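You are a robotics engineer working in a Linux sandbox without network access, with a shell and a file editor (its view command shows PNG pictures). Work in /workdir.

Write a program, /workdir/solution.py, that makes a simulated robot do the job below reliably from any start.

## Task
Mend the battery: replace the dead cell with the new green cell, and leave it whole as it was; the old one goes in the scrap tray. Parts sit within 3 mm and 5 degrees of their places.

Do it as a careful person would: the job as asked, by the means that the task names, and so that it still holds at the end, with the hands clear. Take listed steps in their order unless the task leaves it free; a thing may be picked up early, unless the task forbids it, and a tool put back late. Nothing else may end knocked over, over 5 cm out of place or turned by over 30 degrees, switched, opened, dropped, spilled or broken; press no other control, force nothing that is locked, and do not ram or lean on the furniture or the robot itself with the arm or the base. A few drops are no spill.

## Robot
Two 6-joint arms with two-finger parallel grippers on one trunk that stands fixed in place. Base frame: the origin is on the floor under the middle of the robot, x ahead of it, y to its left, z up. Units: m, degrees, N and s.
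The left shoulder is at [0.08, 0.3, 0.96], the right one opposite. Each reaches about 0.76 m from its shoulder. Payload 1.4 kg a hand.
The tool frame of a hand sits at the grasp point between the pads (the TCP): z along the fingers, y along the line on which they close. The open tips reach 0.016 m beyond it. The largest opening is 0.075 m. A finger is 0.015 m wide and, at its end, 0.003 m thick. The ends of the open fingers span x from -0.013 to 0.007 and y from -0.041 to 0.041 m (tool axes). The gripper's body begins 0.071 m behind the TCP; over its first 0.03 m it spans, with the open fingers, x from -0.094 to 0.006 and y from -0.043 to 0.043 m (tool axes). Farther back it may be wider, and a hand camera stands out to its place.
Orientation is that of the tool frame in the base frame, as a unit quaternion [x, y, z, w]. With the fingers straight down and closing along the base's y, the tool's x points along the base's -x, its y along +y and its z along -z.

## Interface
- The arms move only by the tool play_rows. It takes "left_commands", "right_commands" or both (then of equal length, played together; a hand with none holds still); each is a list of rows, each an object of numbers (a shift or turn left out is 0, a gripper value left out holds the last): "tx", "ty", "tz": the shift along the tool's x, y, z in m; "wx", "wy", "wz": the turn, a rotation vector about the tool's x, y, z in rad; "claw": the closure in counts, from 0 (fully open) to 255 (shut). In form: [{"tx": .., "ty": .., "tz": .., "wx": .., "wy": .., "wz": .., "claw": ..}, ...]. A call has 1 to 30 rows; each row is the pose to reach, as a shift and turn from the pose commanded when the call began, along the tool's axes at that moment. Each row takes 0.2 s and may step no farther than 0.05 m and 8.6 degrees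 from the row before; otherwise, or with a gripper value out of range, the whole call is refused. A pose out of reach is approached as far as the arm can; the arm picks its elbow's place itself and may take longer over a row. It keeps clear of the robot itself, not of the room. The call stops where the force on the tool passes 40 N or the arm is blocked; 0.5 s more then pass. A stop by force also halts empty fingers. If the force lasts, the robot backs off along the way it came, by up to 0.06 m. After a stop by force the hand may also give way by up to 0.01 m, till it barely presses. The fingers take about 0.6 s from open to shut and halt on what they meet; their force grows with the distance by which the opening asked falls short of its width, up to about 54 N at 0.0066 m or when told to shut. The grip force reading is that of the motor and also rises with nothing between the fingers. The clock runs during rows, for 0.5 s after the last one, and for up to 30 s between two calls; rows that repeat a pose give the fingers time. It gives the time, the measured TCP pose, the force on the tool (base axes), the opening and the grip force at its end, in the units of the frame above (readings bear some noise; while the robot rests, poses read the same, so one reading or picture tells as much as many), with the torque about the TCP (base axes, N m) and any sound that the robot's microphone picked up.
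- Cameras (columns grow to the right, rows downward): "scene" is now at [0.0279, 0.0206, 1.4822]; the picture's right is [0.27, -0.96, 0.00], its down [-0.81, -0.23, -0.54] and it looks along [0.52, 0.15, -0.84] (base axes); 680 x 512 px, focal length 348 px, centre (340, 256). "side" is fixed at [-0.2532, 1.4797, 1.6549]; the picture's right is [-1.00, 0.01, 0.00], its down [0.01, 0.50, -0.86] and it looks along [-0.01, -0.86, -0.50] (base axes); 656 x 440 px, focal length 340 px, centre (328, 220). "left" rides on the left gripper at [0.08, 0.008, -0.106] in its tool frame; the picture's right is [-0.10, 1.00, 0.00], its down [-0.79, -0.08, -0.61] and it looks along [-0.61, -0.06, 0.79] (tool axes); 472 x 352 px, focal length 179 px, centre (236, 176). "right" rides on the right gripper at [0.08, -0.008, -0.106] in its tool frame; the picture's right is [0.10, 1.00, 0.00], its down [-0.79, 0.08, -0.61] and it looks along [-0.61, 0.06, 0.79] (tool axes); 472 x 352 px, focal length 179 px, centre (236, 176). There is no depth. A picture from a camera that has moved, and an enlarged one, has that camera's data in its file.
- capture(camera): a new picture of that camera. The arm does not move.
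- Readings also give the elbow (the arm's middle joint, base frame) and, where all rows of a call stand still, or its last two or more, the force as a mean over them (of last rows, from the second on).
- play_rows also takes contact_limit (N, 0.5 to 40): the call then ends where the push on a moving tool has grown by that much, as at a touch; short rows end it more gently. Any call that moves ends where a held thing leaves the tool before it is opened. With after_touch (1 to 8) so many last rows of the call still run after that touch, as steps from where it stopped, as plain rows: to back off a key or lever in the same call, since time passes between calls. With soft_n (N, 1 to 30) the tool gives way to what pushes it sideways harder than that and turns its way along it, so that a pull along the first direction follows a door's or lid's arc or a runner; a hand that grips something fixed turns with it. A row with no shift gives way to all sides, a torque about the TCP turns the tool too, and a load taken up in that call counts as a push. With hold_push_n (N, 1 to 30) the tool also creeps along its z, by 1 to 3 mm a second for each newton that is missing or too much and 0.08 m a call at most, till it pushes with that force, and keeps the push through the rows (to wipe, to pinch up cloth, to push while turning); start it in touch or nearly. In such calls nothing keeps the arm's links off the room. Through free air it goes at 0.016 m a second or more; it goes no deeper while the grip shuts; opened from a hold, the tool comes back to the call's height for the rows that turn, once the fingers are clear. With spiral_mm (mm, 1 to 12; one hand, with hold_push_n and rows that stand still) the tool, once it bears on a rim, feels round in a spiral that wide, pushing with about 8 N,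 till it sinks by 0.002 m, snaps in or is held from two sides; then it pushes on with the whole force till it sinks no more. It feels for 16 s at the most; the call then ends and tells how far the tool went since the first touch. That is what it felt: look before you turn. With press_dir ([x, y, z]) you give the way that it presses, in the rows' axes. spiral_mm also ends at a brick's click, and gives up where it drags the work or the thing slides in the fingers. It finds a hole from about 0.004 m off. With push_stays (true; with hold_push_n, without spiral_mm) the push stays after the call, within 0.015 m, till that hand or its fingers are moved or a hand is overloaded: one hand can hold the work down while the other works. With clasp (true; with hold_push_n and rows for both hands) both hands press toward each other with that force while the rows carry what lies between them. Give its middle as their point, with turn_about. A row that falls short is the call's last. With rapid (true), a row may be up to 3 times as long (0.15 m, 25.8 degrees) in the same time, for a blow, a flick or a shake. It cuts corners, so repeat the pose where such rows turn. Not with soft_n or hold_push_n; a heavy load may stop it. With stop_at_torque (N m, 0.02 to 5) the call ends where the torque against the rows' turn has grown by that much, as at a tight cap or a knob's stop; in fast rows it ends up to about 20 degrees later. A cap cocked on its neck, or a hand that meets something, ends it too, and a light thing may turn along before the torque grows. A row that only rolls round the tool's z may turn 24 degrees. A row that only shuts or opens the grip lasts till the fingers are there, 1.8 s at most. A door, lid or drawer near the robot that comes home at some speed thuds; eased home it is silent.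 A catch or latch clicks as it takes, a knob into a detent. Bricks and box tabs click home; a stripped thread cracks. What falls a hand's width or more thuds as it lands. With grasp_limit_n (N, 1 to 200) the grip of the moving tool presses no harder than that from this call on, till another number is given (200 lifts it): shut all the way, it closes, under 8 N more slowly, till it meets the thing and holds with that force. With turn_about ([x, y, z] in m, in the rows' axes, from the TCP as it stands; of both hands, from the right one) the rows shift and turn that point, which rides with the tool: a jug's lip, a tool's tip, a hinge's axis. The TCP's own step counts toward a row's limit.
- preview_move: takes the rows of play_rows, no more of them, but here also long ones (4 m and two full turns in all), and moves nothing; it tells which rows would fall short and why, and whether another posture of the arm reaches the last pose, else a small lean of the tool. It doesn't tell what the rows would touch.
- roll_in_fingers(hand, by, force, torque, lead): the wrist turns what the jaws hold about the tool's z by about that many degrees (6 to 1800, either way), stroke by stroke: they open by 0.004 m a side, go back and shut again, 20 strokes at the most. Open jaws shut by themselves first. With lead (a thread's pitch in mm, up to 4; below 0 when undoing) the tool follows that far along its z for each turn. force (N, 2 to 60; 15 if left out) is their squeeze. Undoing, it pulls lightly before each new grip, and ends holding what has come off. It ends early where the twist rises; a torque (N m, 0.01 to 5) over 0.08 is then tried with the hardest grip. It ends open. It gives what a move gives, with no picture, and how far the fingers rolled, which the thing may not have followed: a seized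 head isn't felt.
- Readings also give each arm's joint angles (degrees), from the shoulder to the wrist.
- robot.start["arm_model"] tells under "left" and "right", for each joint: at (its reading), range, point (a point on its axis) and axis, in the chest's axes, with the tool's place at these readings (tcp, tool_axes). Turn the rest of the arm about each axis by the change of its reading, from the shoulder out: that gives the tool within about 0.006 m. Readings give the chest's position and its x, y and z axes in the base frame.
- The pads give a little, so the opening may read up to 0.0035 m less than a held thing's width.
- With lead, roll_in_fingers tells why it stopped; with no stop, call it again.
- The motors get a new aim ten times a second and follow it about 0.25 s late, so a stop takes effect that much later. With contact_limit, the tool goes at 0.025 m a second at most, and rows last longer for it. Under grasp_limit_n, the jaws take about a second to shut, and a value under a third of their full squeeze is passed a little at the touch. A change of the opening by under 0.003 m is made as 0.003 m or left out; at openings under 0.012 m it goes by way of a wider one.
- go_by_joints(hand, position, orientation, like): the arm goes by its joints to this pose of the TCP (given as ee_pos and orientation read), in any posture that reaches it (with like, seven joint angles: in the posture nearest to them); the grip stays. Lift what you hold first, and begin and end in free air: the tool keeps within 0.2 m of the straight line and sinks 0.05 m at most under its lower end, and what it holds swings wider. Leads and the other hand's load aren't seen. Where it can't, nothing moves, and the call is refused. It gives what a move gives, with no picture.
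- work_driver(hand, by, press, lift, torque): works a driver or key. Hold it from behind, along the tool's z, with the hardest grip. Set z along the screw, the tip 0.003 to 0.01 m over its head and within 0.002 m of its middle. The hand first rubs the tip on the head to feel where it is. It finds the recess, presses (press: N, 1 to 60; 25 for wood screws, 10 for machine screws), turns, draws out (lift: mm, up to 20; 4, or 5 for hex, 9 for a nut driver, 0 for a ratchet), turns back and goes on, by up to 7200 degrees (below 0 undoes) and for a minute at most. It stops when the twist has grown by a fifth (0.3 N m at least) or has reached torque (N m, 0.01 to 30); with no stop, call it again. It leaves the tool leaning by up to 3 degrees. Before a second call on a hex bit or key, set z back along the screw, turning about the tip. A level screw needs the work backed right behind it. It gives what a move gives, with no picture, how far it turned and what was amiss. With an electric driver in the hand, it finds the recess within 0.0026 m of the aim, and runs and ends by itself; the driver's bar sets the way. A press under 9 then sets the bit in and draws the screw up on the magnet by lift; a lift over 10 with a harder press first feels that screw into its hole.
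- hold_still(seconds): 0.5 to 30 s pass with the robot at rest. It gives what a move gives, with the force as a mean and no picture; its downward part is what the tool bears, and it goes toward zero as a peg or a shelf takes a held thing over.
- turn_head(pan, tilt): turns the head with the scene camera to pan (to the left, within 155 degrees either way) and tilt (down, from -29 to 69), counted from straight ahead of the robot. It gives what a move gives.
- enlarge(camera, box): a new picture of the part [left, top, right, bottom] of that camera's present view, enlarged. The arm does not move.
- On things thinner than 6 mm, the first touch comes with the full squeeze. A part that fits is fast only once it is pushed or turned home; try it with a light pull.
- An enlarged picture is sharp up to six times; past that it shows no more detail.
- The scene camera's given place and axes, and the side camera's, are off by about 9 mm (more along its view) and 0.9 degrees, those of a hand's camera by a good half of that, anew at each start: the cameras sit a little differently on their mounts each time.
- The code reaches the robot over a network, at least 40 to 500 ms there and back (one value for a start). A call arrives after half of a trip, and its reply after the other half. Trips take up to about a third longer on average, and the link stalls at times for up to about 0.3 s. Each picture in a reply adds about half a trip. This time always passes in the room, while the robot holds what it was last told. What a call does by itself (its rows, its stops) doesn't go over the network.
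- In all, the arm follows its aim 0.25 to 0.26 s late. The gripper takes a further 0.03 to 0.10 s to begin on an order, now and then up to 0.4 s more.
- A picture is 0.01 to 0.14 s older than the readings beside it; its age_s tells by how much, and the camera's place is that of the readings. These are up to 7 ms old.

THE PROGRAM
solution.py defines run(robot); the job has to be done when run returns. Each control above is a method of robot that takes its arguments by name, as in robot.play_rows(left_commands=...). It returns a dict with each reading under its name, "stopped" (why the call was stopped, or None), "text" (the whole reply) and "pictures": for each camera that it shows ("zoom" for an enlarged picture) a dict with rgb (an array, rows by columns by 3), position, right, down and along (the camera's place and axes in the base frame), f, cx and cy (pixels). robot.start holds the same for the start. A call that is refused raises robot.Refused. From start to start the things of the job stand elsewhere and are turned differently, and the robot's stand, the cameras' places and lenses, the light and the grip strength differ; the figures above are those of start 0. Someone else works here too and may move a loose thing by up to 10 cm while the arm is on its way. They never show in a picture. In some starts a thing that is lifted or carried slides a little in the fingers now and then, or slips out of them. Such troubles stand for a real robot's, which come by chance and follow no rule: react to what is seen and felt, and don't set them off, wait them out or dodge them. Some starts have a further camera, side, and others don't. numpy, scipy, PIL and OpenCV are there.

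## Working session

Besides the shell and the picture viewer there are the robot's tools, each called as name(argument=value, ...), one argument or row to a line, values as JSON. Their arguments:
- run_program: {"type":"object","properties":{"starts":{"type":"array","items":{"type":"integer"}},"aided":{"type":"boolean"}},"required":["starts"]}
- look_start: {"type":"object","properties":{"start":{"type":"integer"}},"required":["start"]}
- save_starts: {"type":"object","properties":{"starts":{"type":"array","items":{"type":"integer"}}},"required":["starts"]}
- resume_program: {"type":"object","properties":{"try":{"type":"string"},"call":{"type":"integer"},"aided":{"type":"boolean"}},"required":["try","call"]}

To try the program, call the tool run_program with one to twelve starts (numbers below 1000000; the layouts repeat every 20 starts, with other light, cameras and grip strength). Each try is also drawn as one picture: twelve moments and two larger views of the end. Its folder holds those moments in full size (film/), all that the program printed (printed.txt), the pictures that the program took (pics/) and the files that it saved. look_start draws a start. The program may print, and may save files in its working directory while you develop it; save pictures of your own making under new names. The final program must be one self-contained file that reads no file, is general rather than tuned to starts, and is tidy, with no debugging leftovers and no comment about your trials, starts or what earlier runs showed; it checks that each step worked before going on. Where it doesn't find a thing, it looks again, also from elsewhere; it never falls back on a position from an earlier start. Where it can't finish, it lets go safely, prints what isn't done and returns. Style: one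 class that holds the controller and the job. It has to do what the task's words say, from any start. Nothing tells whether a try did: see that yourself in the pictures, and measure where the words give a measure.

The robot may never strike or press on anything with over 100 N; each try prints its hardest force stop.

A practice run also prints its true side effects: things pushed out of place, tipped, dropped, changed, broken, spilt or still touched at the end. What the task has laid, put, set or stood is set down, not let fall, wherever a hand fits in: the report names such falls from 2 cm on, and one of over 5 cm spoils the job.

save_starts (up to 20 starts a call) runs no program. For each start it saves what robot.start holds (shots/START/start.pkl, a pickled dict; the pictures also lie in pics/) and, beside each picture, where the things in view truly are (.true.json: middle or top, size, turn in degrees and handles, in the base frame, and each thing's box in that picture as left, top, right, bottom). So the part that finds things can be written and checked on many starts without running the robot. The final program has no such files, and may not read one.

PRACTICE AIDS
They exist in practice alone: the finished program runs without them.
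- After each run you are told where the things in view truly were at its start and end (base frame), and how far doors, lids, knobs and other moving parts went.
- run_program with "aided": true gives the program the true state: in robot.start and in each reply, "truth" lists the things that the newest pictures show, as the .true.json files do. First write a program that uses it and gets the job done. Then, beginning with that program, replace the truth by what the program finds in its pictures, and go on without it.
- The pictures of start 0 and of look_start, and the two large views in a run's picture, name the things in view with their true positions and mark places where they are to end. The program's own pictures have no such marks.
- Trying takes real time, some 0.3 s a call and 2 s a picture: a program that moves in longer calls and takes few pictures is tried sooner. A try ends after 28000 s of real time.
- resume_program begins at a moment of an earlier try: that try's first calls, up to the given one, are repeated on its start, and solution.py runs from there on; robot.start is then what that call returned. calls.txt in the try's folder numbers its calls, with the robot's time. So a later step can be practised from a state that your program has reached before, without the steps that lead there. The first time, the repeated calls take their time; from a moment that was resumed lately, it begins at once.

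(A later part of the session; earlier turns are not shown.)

run_program(
  starts=[106,107,108,109,111,112,113,114,115,116,117,118],
)

```text
start 106: the program ran to its end; ended at 339 s after 277 calls; force stops 0; side effects: none; picture: runs/034_start106/film.png
truly, at the start (base frame, m): battery shell middle [0.449, 0.251, 0.755], turned -21.0 degrees; green cell middle [0.395, 0.041, 0.749], turned -23.0 degrees; black battery cover middle [0.435, 0.256, 0.766], turned -21.0 degrees; scrap tray top [0.557, -0.072, 0.744], turned -45.0 degrees; red controller card middle [0.224, 0.431, 0.786], turned -45.0 degrees; cradle middle [0.264, 0.228, 0.747], turned -45.0 degrees; white dust filter middle [0.182, 0.472, 0.79], turned -45.0 degrees; fan rack middle [0.182, 0.472, 0.75], turned -45.0 degrees; case fan middle [0.144, 0.511, 0.781], turned -45.0 degrees; scrap tray middle [0.557, -0.072, 0.752], turned -45.0 degrees; green bumper middle [0.044, 0.431, 0.747], turned -45.0 degrees
truly, at the end (base frame, m): battery shell middle [0.445, 0.25, 0.755], turned -21.0 degrees; black battery cover middle [0.431, 0.256, 0.766], turned -21.0 degrees; dead cell middle [0.561, -0.078, 0.753], turned -30.0 degrees; scrap tray top [0.557, -0.072, 0.744], turned -45.0 degrees; red controller card middle [0.224, 0.431, 0.786], turned -45.0 degrees; white dust filter middle [0.182, 0.472, 0.79], turned -45.0 degrees; case fan middle [0.144, 0.511, 0.781], turned -45.0 degrees; fan rack middle [0.182, 0.472, 0.75], turned -45.0 degrees; green bumper middle [0.044, 0.431, 0.747], turned -45.0 degrees; cradle middle [0.264, 0.228, 0.747], turned -45.0 degrees; drive store base middle [-0.005, 0.631, 0.814], turned -45.0 degrees; top bar middle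 [0.073, 0.709, 0.753], turned -45.0 degrees; scrap tray middle [0.557, -0.072, 0.752], turned -45.0 degrees; leaflet middle [0.21, 0.846, 0.873], turned -45.0 degrees
Trouble: the clamp strip is not where it should be
The battery is mended, and the dead cell is in the scrap tray.

start 107: the program ran to its end; ended at 346 s after 268 calls; force stops 0; side effects: none; picture: runs/034_start107/film.png
truly, at the start (base frame, m): battery shell middle [0.528, 0.181, 0.755], turned -56.0 degrees; green cell middle [0.49, 0.105, 0.749], turned -52.0 degrees; black battery cover middle [0.519, 0.193, 0.766], turned -56.0 degrees; scrap tray top [0.593, -0.107, 0.744], turned -45.0 degrees; cradle middle [0.299, 0.193, 0.747], turned -45.0 degrees; red controller card middle [0.259, 0.396, 0.786], turned -45.0 degrees; blue bumper middle [0.177, 0.298, 0.747], turned -45.0 degrees; white dust filter middle [0.218, 0.437, 0.79], turned -45.0 degrees; red bumper middle [0.144, 0.331, 0.747], turned -45.0 degrees; fan rack middle [0.218, 0.437, 0.75], turned -45.0 degrees; yellow bumper middle [0.112, 0.363, 0.747], turned -45.0 degrees; case fan middle [0.18, 0.475, 0.781], turned -45.0 degrees; green bumper middle [0.079, 0.396, 0.747], turned -45.0 degrees; scrap tray middle [0.593, -0.107, 0.752], turned -45.0 degrees; leaflet middle [0.708, 0.28, 0.873], turned -41.0 degrees
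truly, at the end (base frame, m): battery shell middle [0.525, 0.184, 0.755], turned -56.0 degrees; black battery cover middle [0.517, 0.197, 0.766], turned -56.0 degrees; dead cell middle [0.593, -0.11, 0.753], turned -30.0 degrees; scrap tray top [0.593, -0.107, 0.744], turned -45.0 degrees; red controller card middle [0.259, 0.396, 0.786], turned -45.0 degrees; white dust filter middle [0.218, 0.437, 0.79], turned -45.0 degrees; case fan middle [0.18, 0.475, 0.781], turned -45.0 degrees; fan rack middle [0.218, 0.437, 0.75], turned -45.0 degrees; red bumper middle [0.144, 0.331, 0.747], turned -45.0 degrees; yellow bumper middle [0.112, 0.363, 0.747], turned -45.0 degrees; blue bumper middle [0.177, 0.298, 0.747], turned -45.0 degrees; green bumper middle [0.079, 0.396, 0.747], turned -45.0 degrees; drive store base middle [0.03, 0.596, 0.814], turned -45.0 degrees; cradle middle [0.299, 0.193, 0.747], turned -45.0 degrees; top bar middle [0.108, 0.674, 0.753], turned -45.0 degrees; leaflet middle [0.245, 0.811, 0.873], turned -45.0 degrees
The battery is mended, and the dead cell is in the scrap tray.

start 108: the program ran to its end; ended at 412 s after 268 calls; force stops 0; side effects: none; picture: runs/034_start108/film.png
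truly, at the start (base frame, m): battery shell middle [0.579, 0.296, 0.755], turned -39.0 degrees; green cell middle [0.437, 0.161, 0.749], turned -140.0 degrees; black battery cover middle [0.568, 0.306, 0.766], turned -39.0 degrees; scrap tray top [0.633, 0.06, 0.744], turned -95.0 degrees; blue bumper middle [0.247, 0.369, 0.747], turned -45.0 degrees; cradle middle [0.37, 0.264, 0.747], turned -45.0 degrees; red controller card middle [0.33, 0.467, 0.786], turned -45.0 degrees; red bumper middle [0.215, 0.402, 0.747], turned -45.0 degrees; white dust filter middle [0.289, 0.508, 0.79], turned -45.0 degrees; yellow bumper middle [0.182, 0.434, 0.747], turned -45.0 degrees; fan rack middle [0.289, 0.508, 0.75], turned -45.0 degrees; case fan middle [0.25, 0.546, 0.781], turned -45.0 degrees; green bumper middle [0.15, 0.467, 0.747], turned -45.0 degrees; scrap tray middle [0.633, 0.06, 0.752], turned -95.0 degrees
truly, at the end (base frame, m): battery shell middle [0.579, 0.301, 0.755], turned -39.0 degrees; green cell middle [0.565, 0.307, 0.757], turned -39.0 degrees; black battery cover middle [0.567, 0.311, 0.766], turned -39.0 degrees; dead cell middle [0.637, 0.075, 0.753], turned -49.0 degrees; scrap tray top [0.633, 0.06, 0.744], turned -95.0 degrees; white dust filter middle [0.289, 0.508, 0.79], turned -45.0 degrees; red controller card middle [0.33, 0.467, 0.786], turned -45.0 degrees; case fan middle [0.25, 0.546, 0.781], turned -45.0 degrees; yellow bumper middle [0.182, 0.434, 0.747], turned -45.0 degrees; red bumper middle [0.215, 0.402, 0.747], turned -45.0 degrees; green bumper middle [0.15, 0.467, 0.747], turned -45.0 degrees; blue bumper middle [0.247, 0.369, 0.747], turned -45.0 degrees; fan rack middle [0.289, 0.508, 0.75], turned -45.0 degrees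; cradle middle [0.37, 0.264, 0.747], turned -45.0 degrees; drive store base middle [0.101, 0.667, 0.814], turned -45.0 degrees; top bar middle [0.179, 0.745, 0.753], turned -45.0 degrees
The battery is mended, and the dead cell is in the scrap tray.

start 109: the program ran to its end; ended at 465 s after 280 calls; force stops 0; side effects: none; picture: runs/034_start109/film.png
truly, at the start (base frame, m): battery shell middle [0.457, 0.257, 0.755], turned -58.0 degrees; green cell middle [0.489, 0.016, 0.749], turned -131.0 degrees; black battery cover middle [0.449, 0.269, 0.766], turned -58.0 degrees; scrap tray top [0.627, 0.095, 0.744], turned 169.0 degrees; red controller card middle [0.294, 0.431, 0.786], turned -45.0 degrees; blue bumper middle [0.212, 0.334, 0.747], turned -45.0 degrees; white dust filter middle [0.253, 0.472, 0.79], turned -45.0 degrees; red bumper middle [0.18, 0.366, 0.747], turned -45.0 degrees; cradle middle [0.334, 0.228, 0.747], turned -45.0 degrees; fan rack middle [0.253, 0.472, 0.75], turned -45.0 degrees; yellow bumper middle [0.147, 0.399, 0.747], turned -45.0 degrees; case fan middle [0.215, 0.511, 0.781], turned -45.0 degrees; green bumper middle [0.115, 0.431, 0.747], turned -45.0 degrees; black knurled nut middle [0.053, 0.476, 0.748], turned -45.0 degrees; scrap tray middle [0.627, 0.095, 0.752], turned 169.0 degrees; drive store base middle [0.066, 0.631, 0.814], turned -45.0 degrees
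truly, at the end (base frame, m): battery shell middle [0.458, 0.259, 0.755], turned -58.0 degrees; green cell middle [0.446, 0.269, 0.757], turned -58.0 degrees; black battery cover middle [0.45, 0.272, 0.766], turned -58.0 degrees; dead cell middle [0.617, 0.096, 0.753], turned -10.0 degrees; scrap tray top [0.627, 0.095, 0.744], turned 169.0 degrees; red controller card middle [0.294, 0.431, 0.786], turned -45.0 degrees; white dust filter middle [0.253, 0.472, 0.79], turned -45.0 degrees; case fan middle [0.215, 0.511, 0.781], turned -45.0 degrees; fan rack middle [0.253, 0.472, 0.75], turned -45.0 degrees; red bumper middle [0.18, 0.366, 0.747], turned -45.0 degrees; yellow bumper middle [0.147, 0.399, 0.747], turned -45.0 degrees; blue bumper middle [0.212, 0.334, 0.747], turned -45.0 degrees; green bumper middle [0.115, 0.431, 0.747], turned -45.0 degrees; black knurled nut middle [0.053, 0.476, 0.748], turned -45.0 degrees; cradle middle [0.334, 0.228, 0.747], turned -45.0 degrees; drive store base middle [0.066, 0.631, 0.814], turned -45.0 degrees
The battery is mended, and the dead cell is in the scrap tray.

start 111: the program ran to its end; ended at 466 s after 286 calls; force stops 0; side effects: none; picture: runs/034_start111/film.png
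truly, at the start (base frame, m): battery shell middle [0.577, 0.253, 0.755], turned -53.0 degrees; green cell middle [0.421, 0.158, 0.749], turned -71.0 degrees; black battery cover middle [0.568, 0.265, 0.766], turned -53.0 degrees; scrap tray top [0.55, 0.103, 0.744], turned 46.0 degrees; cradle middle [0.334, 0.299, 0.747], turned -45.0 degrees; blue bumper middle [0.212, 0.404, 0.747], turned -45.0 degrees; red controller card middle [0.294, 0.502, 0.786], turned -45.0 degrees; red bumper middle [0.18, 0.437, 0.747], turned -45.0 degrees; yellow bumper middle [0.147, 0.47, 0.747], turned -45.0 degrees; white dust filter middle [0.253, 0.543, 0.79], turned -45.0 degrees; fan rack middle [0.253, 0.543, 0.75], turned -45.0 degrees; green bumper middle [0.115, 0.502, 0.747], turned -45.0 degrees; scrap tray middle [0.55, 0.103, 0.752], turned 46.0 degrees; case fan middle [0.215, 0.581, 0.781], turned -45.0 degrees; black knurled nut middle [0.053, 0.547, 0.748], turned -45.0 degrees
truly, at the end (base frame, m): battery shell middle [0.581, 0.251, 0.755], turned -52.0 degrees; black battery cover middle [0.572, 0.263, 0.766], turned -52.0 degrees; dead cell middle [0.553, 0.103, 0.753], turned 16.0 degrees; scrap tray top [0.55, 0.103, 0.744], turned 46.0 degrees; red controller card middle [0.294, 0.502, 0.786], turned -45.0 degrees; white dust filter middle [0.253, 0.543, 0.79], turned -45.0 degrees; blue bumper middle [0.212, 0.404, 0.747], turned -45.0 degrees; red bumper middle [0.18, 0.437, 0.747], turned -45.0 degrees; yellow bumper middle [0.147, 0.47, 0.747], turned -45.0 degrees; case fan middle [0.215, 0.581, 0.781], turned -45.0 degrees; green bumper middle [0.115, 0.502, 0.747], turned -45.0 degrees; fan rack middle [0.253, 0.543, 0.75], turned -45.0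 degrees; cradle middle [0.334, 0.299, 0.747], turned -45.0 degrees; drive store base middle [0.066, 0.702, 0.814], turned -45.0 degrees; top bar middle [0.144, 0.78, 0.753], turned -45.0 degrees
The battery is mended, and the dead cell is in the scrap tray.

start 112: the program ran to its end; ended at 392 s after 303 calls; force stops 0; side effects: none; picture: runs/034_start112/film.png
truly, at the start (base frame, m): battery shell middle [0.463, 0.17, 0.755], turned -29.0 degrees; green cell middle [0.442, 0.027, 0.749], turned -130.0 degrees; black battery cover middle [0.45, 0.177, 0.766], turned -29.0 degrees; scrap tray top [0.593, -0.107, 0.744], turned -45.0 degrees; white dust filter middle [0.218, 0.437, 0.79], turned -45.0 degrees; case fan middle [0.18, 0.475, 0.781], turned -45.0 degrees; red controller card middle [0.259, 0.396, 0.786], turned -45.0 degrees; fan rack middle [0.218, 0.437, 0.75], turned -45.0 degrees; yellow bumper middle [0.112, 0.363, 0.747], turned -45.0 degrees; green bumper middle [0.079, 0.396, 0.747], turned -45.0 degrees; red bumper middle [0.144, 0.331, 0.747], turned -45.0 degrees; blue bumper middle [0.177, 0.298, 0.747], turned -45.0 degrees; black knurled nut middle [0.018, 0.441, 0.748], turned -45.0 degrees; drive store base middle [0.03, 0.596, 0.814], turned -45.0 degrees; top bar middle [0.108, 0.674, 0.753], turned -45.0 degrees; scrap tray middle [0.593, -0.107, 0.752], turned -45.0 degrees
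truly, at the end (base frame, m): battery shell middle [0.466, 0.169, 0.755], turned -29.0 degrees; green cell middle [0.45, 0.171, 0.757], turned -29.0 degrees; black battery cover middle [0.452, 0.176, 0.766], turned -29.0 degrees; dead cell middle [0.596, -0.109, 0.753], turned -29.0 degrees; scrap tray top [0.593, -0.108, 0.744], turned -45.0 degrees; red controller card middle [0.259, 0.396, 0.786], turned -45.0 degrees; white dust filter middle [0.218, 0.437, 0.79], turned -45.0 degrees; case fan middle [0.18, 0.475, 0.781], turned -45.0 degrees; fan rack middle [0.218, 0.437, 0.75], turned -45.0 degrees; red bumper middle [0.144, 0.331, 0.747], turned -45.0 degrees; yellow bumper middle [0.112, 0.363, 0.747], turned -45.0 degrees; blue bumper middle [0.177, 0.298, 0.747], turned -45.0 degrees; green bumper middle [0.079, 0.396, 0.747], turned -45.0 degrees; black knurled nut middle [0.018, 0.441, 0.748], turned -45.0 degrees; drive store base middle [0.03, 0.596, 0.814], turned -45.0 degrees; cradle middle [0.299, 0.193, 0.747], turned -45.0 degrees
Trouble: the cover slipped out of the fingers
The battery is mended, and the dead cell is in the scrap tray.

start 113: the program ran to its end; ended at 358 s after 266 calls; force stops 0; side effects: none; picture: runs/034_start113/film.png
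truly, at the start (base frame, m): battery shell middle [0.543, 0.16, 0.755], turned -31.0 degrees; green cell middle [0.356, 0.156, 0.749], turned -17.0 degrees; black battery cover middle [0.53, 0.168, 0.766], turned -31.0 degrees; scrap tray top [0.435, 0.047, 0.744], turned -145.0 degrees; red controller card middle [0.224, 0.431, 0.786], turned -45.0 degrees; cradle middle [0.264, 0.228, 0.747], turned -45.0 degrees; scrap tray middle [0.435, 0.047, 0.752], turned -145.0 degrees; white dust filter middle [0.182, 0.472, 0.79], turned -45.0 degrees; red bumper middle [0.109, 0.366, 0.747], turned -45.0 degrees; fan rack middle [0.182, 0.472, 0.75], turned -45.0 degrees; case fan middle [0.144, 0.511, 0.781], turned -45.0 degrees; yellow bumper middle [0.076, 0.399, 0.747], turned -45.0 degrees; green bumper middle [0.044, 0.431, 0.747], turned -45.0 degrees; leaflet middle [0.674, 0.385, 0.873], turned -28.0 degrees
truly, at the end (base frame, m): battery shell middle [0.542, 0.159, 0.755], turned -31.0 degrees; green cell middle [0.526, 0.162, 0.757], turned -31.0 degrees; black battery cover middle [0.529, 0.166, 0.766], turned -31.0 degrees; dead cell middle [0.438, 0.048, 0.753], turned 35.0 degrees; scrap tray top [0.435, 0.047, 0.744], turned -144.0 degrees; red controller card middle [0.224, 0.431, 0.786], turned -45.0 degrees; white dust filter middle [0.182, 0.472, 0.79], turned -45.0 degrees; case fan middle [0.144, 0.511, 0.781], turned -45.0 degrees; fan rack middle [0.182, 0.472, 0.75], turned -45.0 degrees; red bumper middle [0.109, 0.366, 0.747], turned -45.0 degrees; yellow bumper middle [0.076, 0.399, 0.747], turned -45.0 degrees; green bumper middle [0.044, 0.431, 0.747], turned -45.0 degrees; cradle middle [0.264, 0.228, 0.747], turned -45.0 degrees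; drive store base middle [-0.005, 0.631, 0.814], turned -45.0 degrees; scrap tray middle [0.435, 0.047, 0.752], turned -144.0 degrees; top bar middle [0.073, 0.709, 0.753], turned -45.0 degrees
The battery is mended, and the dead cell is in the scrap tray.

start 114: the program ran to its end; ended at 435 s after 294 calls; force stops 0; side effects: none; picture: runs/034_start114/film.png
truly, at the start (base frame, m): battery shell middle [0.39, 0.313, 0.755], turned -32.0 degrees; green cell middle [0.202, 0.307, 0.749], turned -138.0 degrees; black battery cover middle [0.378, 0.321, 0.766], turned -32.0 degrees; scrap tray top [0.538, 0.153, 0.744], turned -133.0 degrees; red controller card middle [0.224, 0.431, 0.786], turned -45.0 degrees; white dust filter middle [0.182, 0.472, 0.79], turned -45.0 degrees; case fan middle [0.144, 0.511, 0.781], turned -45.0 degrees; fan rack middle [0.182, 0.472, 0.75], turned -45.0 degrees; cradle middle [0.264, 0.228, 0.747], turned -45.0 degrees; scrap tray middle [0.538, 0.153, 0.752], turned -133.0 degrees; top bar middle [0.073, 0.709, 0.753], turned -45.0 degrees; drive store base middle [-0.005, 0.631, 0.814], turned -45.0 degrees; leaflet middle [0.21, 0.846, 0.873], turned -45.0 degrees
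truly, at the end (base frame, m): battery shell middle [0.391, 0.315, 0.755], turned -33.0 degrees; green cell middle [0.376, 0.319, 0.757], turned -33.0 degrees; black battery cover middle [0.379, 0.323, 0.766], turned -33.0 degrees; dead cell middle [0.539, 0.153, 0.753], turned 47.0 degrees; scrap tray top [0.538, 0.153, 0.744], turned -133.0 degrees; red controller card middle [0.224, 0.431, 0.786], turned -45.0 degrees; white dust filter middle [0.182, 0.472, 0.79], turned -45.0 degrees; case fan middle [0.144, 0.511, 0.781], turned -45.0 degrees; fan rack middle [0.182, 0.472, 0.75], turned -45.0 degrees; cradle middle [0.264, 0.228, 0.747], turned -45.0 degrees; drive store base middle [-0.005, 0.631, 0.814], turned -45.0 degrees; top bar middle [0.073, 0.709, 0.753], turned -45.0 degrees; leaflet middle [0.21, 0.846, 0.873], turned -45.0 degrees
The battery is mended, and the dead cell is in the scrap tray.

start 115: the program ran to its end; ended at 388 s after 280 calls; force stops 0; side effects: none; picture: runs/034_start115/film.png
truly, at the start (base frame, m): battery shell middle [0.497, 0.247, 0.755], turned -62.0 degrees; green cell middle [0.407, 0.146, 0.749], turned -172.0 degrees; black battery cover middle [0.49, 0.26, 0.766], turned -62.0 degrees; scrap tray top [0.628, -0.072, 0.744], turned -45.0 degrees; red controller card middle [0.294, 0.431, 0.786], turned -45.0 degrees; blue bumper middle [0.212, 0.334, 0.747], turned -45.0 degrees; cradle middle [0.334, 0.228, 0.747], turned -45.0 degrees; white dust filter middle [0.253, 0.472, 0.79], turned -45.0 degrees; red bumper middle [0.18, 0.366, 0.747], turned -45.0 degrees; fan rack middle [0.253, 0.472, 0.75], turned -45.0 degrees; yellow bumper middle [0.147, 0.399, 0.747],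 turned -45.0 degrees; case fan middle [0.215, 0.511, 0.781], turned -45.0 degrees; green bumper middle [0.115, 0.431, 0.747], turned -45.0 degrees; black knurled nut middle [0.053, 0.476, 0.748], turned -45.0 degrees; scrap tray middle [0.628, -0.072, 0.752], turned -45.0 degrees; drive store base middle [0.066, 0.631, 0.814], turned -45.0 degrees
truly, at the end (base frame, m): battery shell middle [0.502, 0.254, 0.755], turned -62.0 degrees; green cell middle [0.49, 0.264, 0.757], turned -62.0 degrees; black battery cover middle [0.495, 0.267, 0.766], turned -62.0 degrees; dead cell middle [0.622, -0.061, 0.753], turned -44.0 degrees; scrap tray top [0.628, -0.072, 0.744], turned -45.0 degrees; red controller card middle [0.294, 0.431, 0.786], turned -45.0 degrees; white dust filter middle [0.253, 0.472, 0.79], turned -45.0 degrees; case fan middle [0.215, 0.511, 0.781], turned -45.0 degrees; fan rack middle [0.253, 0.472, 0.75], turned -45.0 degrees; yellow bumper middle [0.147, 0.399, 0.747], turned -45.0 degrees; red bumper middle [0.18, 0.366, 0.747], turned -45.0 degrees; green bumper middle [0.115, 0.431, 0.747], turned -45.0 degrees; blue bumper middle [0.212, 0.334, 0.747], turned -45.0 degrees; black knurled nut middle [0.053, 0.476, 0.748], turned -45.0 degrees; drive store base middle [0.066, 0.631, 0.814], turned -45.0 degrees; cradle middle [0.334, 0.228, 0.747], turned -45.0 degrees
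The battery is mended, and the dead cell is in the scrap tray.

start 116: the program ran to its end; ended at 396 s after 307 calls; force stops 0; side effects: none; picture: runs/034_start116/film.png
truly, at the start (base frame, m): battery shell middle [0.466, 0.164, 0.755], turned -64.0 degrees; green cell middle [0.369, -0.021, 0.749], turned -12.0 degrees; black battery cover middle [0.459, 0.178, 0.766], turned -64.0 degrees; scrap tray top [0.569, -0.116, 0.744], turned -77.0 degrees; red controller card middle [0.294, 0.29, 0.786], turned -45.0 degrees; white dust filter middle [0.253, 0.331, 0.79], turned -45.0 degrees; blue bumper middle [0.212, 0.192, 0.747], turned -45.0 degrees; cradle middle [0.334, 0.087, 0.747], turned -45.0 degrees; fan rack middle [0.253, 0.331, 0.75], turned -45.0 degrees; red bumper middle [0.18, 0.225, 0.747], turned -45.0 degrees; case fan middle [0.215, 0.369, 0.781], turned -45.0 degrees; scrap tray middle [0.569, -0.116, 0.752], turned -77.0 degrees; drive store base middle [0.076, 0.458, 0.822], turned -27.0 degrees
truly, at the end (base frame, m): battery shell middle [0.453, 0.169, 0.755], turned -63.0 degrees; green cell middle [0.442, 0.18, 0.757], turned -63.0 degrees; black battery cover middle [0.447, 0.182, 0.766], turned -63.0 degrees; dead cell middle [0.565, -0.099, 0.753], turned -33.0 degrees; scrap tray top [0.569, -0.116, 0.744], turned -77.0 degrees; case fan middle [0.215, 0.369, 0.781], turned -45.0 degrees; white dust filter middle [0.253, 0.331, 0.79], turned -45.0 degrees; red controller card middle [0.294, 0.29, 0.786], turned -45.0 degrees; fan rack middle [0.253, 0.331, 0.75], turned -45.0 degrees; drive store base middle [0.076, 0.458, 0.822], turned -27.0 degrees; top bar middle [0.144, 0.568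, 0.753], turned -45.0 degrees; leaflet middle [0.281, 0.705, 0.873], turned -45.0 degrees; red bumper middle [0.18, 0.225, 0.747], turned -45.0 degrees; blue bumper middle [0.212, 0.192, 0.747], turned -45.0 degrees; cradle middle [0.334, 0.087, 0.747], turned -45.0 degrees; green banded hard disk middle [-0.042, 0.64, 0.796], turned -45.0 degrees
Trouble: the cover slipped out of the fingers
Trouble: the new cell slipped out of the fingers
The battery is mended, and the dead cell is in the scrap tray.

start 117: the program ran to its end; ended at 416 s after 314 calls; force stops 0; side effects: none; picture: runs/034_start117/film.png
truly, at the start (base frame, m): battery shell middle [0.564, 0.261, 0.755], turned -77.0 degrees; green cell middle [0.423, 0.409, 0.749], turned -110.0 degrees; black battery cover middle [0.56, 0.275, 0.766], turned -77.0 degrees; scrap tray top [0.628, -0.001, 0.744], turned -45.0 degrees; red controller card middle [0.294, 0.502, 0.786], turned -45.0 degrees; cradle middle [0.334, 0.299, 0.747], turned -45.0 degrees; blue bumper middle [0.212, 0.404, 0.747], turned -45.0 degrees; white dust filter middle [0.253, 0.543, 0.79], turned -45.0 degrees; red bumper middle [0.18, 0.437, 0.747], turned -45.0 degrees; fan rack middle [0.253, 0.543, 0.75], turned -45.0 degrees; yellow bumper middle [0.147, 0.47, 0.747], turned -45.0 degrees; case fan middle [0.215, 0.581, 0.781], turned -45.0 degrees; green bumper middle [0.115, 0.502, 0.747], turned -45.0 degrees; leaflet middle [0.664, 0.475, 0.873], turned -44.0 degrees; black knurled nut middle [0.053, 0.547, 0.748], turned -45.0 degrees; scrap tray middle [0.628, -0.001, 0.752], turned -45.0 degrees
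truly, at the end (base frame, m): battery shell middle [0.567, 0.261, 0.755], turned -76.0 degrees; green cell middle [0.559, 0.275, 0.757], turned -76.0 degrees; black battery cover middle [0.563, 0.276, 0.766], turned -76.0 degrees; dead cell middle [0.626, -0.002, 0.753], turned -29.0 degrees; scrap tray top [0.628, -0.001, 0.744], turned -45.0 degrees; red controller card middle [0.294, 0.502, 0.786], turned -45.0 degrees; white dust filter middle [0.253, 0.543, 0.79], turned -45.0 degrees; blue bumper middle [0.212, 0.404, 0.747], turned -45.0 degrees; red bumper middle [0.18, 0.437, 0.747], turned -45.0 degrees; yellow bumper middle [0.147, 0.47, 0.747], turned -45.0 degrees; case fan middle [0.215, 0.581, 0.781], turned -45.0 degrees; fan rack middle [0.253, 0.543, 0.75], turned -45.0 degrees; green bumper middle [0.115, 0.502, 0.747], turned -45.0 degrees; cradle middle [0.334, 0.299, 0.747], turned -45.0 degrees; black knurled nut middle [0.053, 0.547, 0.748], turned -45.0 degrees; drive store base middle [0.066, 0.702, 0.814], turned -45.0 degrees
The battery is mended, and the dead cell is in the scrap tray.

start 118: the program ran to its end; ended at 382 s after 287 calls; force stops 0; side effects: none; picture: runs/034_start118/film.png
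truly, at the start (base frame, m): battery shell middle [0.516, 0.221, 0.755], turned -55.0 degrees; green cell middle [0.416, 0.089, 0.749], turned 4.0 degrees; black battery cover middle [0.507, 0.234, 0.766], turned -55.0 degrees; scrap tray top [0.628, -0.072, 0.744], turned -45.0 degrees; cradle middle [0.334, 0.228, 0.747], turned -45.0 degrees; blue bumper middle [0.212, 0.334, 0.747], turned -45.0 degrees; red controller card middle [0.294, 0.431, 0.786], turned -45.0 degrees; red bumper middle [0.18, 0.366, 0.747], turned -45.0 degrees; white dust filter middle [0.253, 0.472, 0.79], turned -45.0 degrees; yellow bumper middle [0.147, 0.399, 0.747], turned -45.0 degrees; fan rack middle [0.253, 0.472, 0.75], turned -45.0 degrees; case fan middle [0.215, 0.511, 0.781], turned -45.0 degrees; green bumper middle [0.115, 0.431, 0.747], turned -45.0 degrees; scrap tray middle [0.628, -0.072, 0.752], turned -45.0 degrees; leaflet middle [0.721, 0.358, 0.873], turned -58.0 degrees
truly, at the end (base frame, m): battery shell middle [0.517, 0.218, 0.755], turned -55.0 degrees; black battery cover middle [0.509, 0.23, 0.766], turned -55.0 degrees; dead cell middle [0.623, -0.062, 0.753], turned -47.0 degrees; scrap tray top [0.628, -0.072, 0.744], turned -45.0 degrees; red controller card middle [0.294, 0.431, 0.786], turned -45.0 degrees; white dust filter middle [0.253, 0.472, 0.79], turned -45.0 degrees; case fan middle [0.215, 0.511, 0.781], turned -45.0 degrees; fan rack middle [0.253, 0.472, 0.75], turned -45.0 degrees; red bumper middle [0.18, 0.366, 0.747], turned -45.0 degrees; yellow bumper middle [0.147, 0.399, 0.747], turned -45.0 degrees; blue bumper middle [0.212, 0.334, 0.747], turned -45.0 degrees; green bumper middle [0.115, 0.431, 0.747], turned -45.0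 degrees; cradle middle [0.334, 0.228, 0.747], turned -45.0 degrees; drive store base middle [0.066, 0.631, 0.814], turned -45.0 degrees; top bar middle [0.144, 0.709, 0.753], turned -45.0 degrees; leaflet middle [0.281, 0.846, 0.873], turned -45.0 degrees
The battery is mended, and the dead cell is in the scrap tray.
```

```bash
cd /workdir; ls; ls -d tries/* 2>/dev/null | tail; wc -l src/*.py; diff -r src src_v5 && echo same
```

```text
a.txt
b.txt
col.py
dbg.py
dbg2.py
dev.py
dv.py
e1.py
e10.py
e11.py
e12.py
e13.py
e14.py
e15.py
e16.py
e17.py
e2.py
e3.py
e4.py
e5.py
e6.py
e7.py
e8.py
e9.py
ed.py
faults.txt
latest.pkl
lib0.py
mk.sh
mklatest.py
model.py
mont.py
pics
prof
runs
shots
sim.py
sim.txt
simall.sh
solution.py
src
src_old
src_v1
src_v2
src_v3
src_v4
src_v5
start0
states
t1.py
t10.py
t11.py
t12.py
t13.py
t14.py
t15.py
t16.py
t17.py
t18.py
t19.py
t2.py
t20.py
t21.py
t3.py
t31.py
t32.py
t33.py
t34.py
t35.py
t36.py
t37.py
t38.py
t39.py
t4.py
t40.py
t41.py
t42.py
t43.py
t44.py
t45.py
t46.py
t47.py
t48.py
t49.py
t5.py
t50.py
t51.py
t52.py
t53.py
t54.py
t55.py
t56.py
t57.py
t6.py
t7.py
t8.py
t9.py
tmp_a.png
tmp_m.png
tmp_m2.png
tmp_map.png
tmp_map11.png
tmp_map31.png
tmp_w0.png
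tmp_w1.png
tmp_w2.png
tmp_w3.png
topmap.py
v
vis.py
x0.py
x1.py
x2.py
x3.py
x4.py
x9.py
  513 src/a_head.py
  442 src/b_core.py
  222 src/c_plan.py
  166 src/d_move.py
  240 src/e_job.py
 1583 total
same
```

```bash
cd /workdir; ls runs | tail -20; ls runs/034* | head -40
```

```text
033_start104
033_start105
033_start110
033_start95
033_start96
033_start97
033_start98
033_start99
034_start106
034_start107
034_start108
034_start109
034_start111
034_start112
034_start113
034_start114
034_start115
034_start116
034_start117
034_start118
runs/034_start106:
calls.txt
film
film.png
fit001.pkl
fit001_0.jpg
fit002.pkl
fit002_0.jpg
fit003.pkl
fit003_0.jpg
fit004.pkl
fit004_0.jpg
fit005.pkl
fit005_0.jpg
fit006.pkl
fit006_0.jpg
fit007.pkl
fit007_0.jpg
fit007_1.jpg
fit008.pkl
fit008_0.jpg
fit008_1.jpg
fit009.pkl
fit009_0.jpg
fit010.pkl
fit010_0.jpg
fit011.pkl
fit011_0.jpg
fit012.pkl
fit012_0.jpg
fit013.pkl
fit013_0.jpg
fit014.pkl
fit014_0.jpg
fit014_1.jpg
fit015.pkl
fit015_0.jpg
fit015_1.jpg
fit016.pkl
fit016_0.jpg
```

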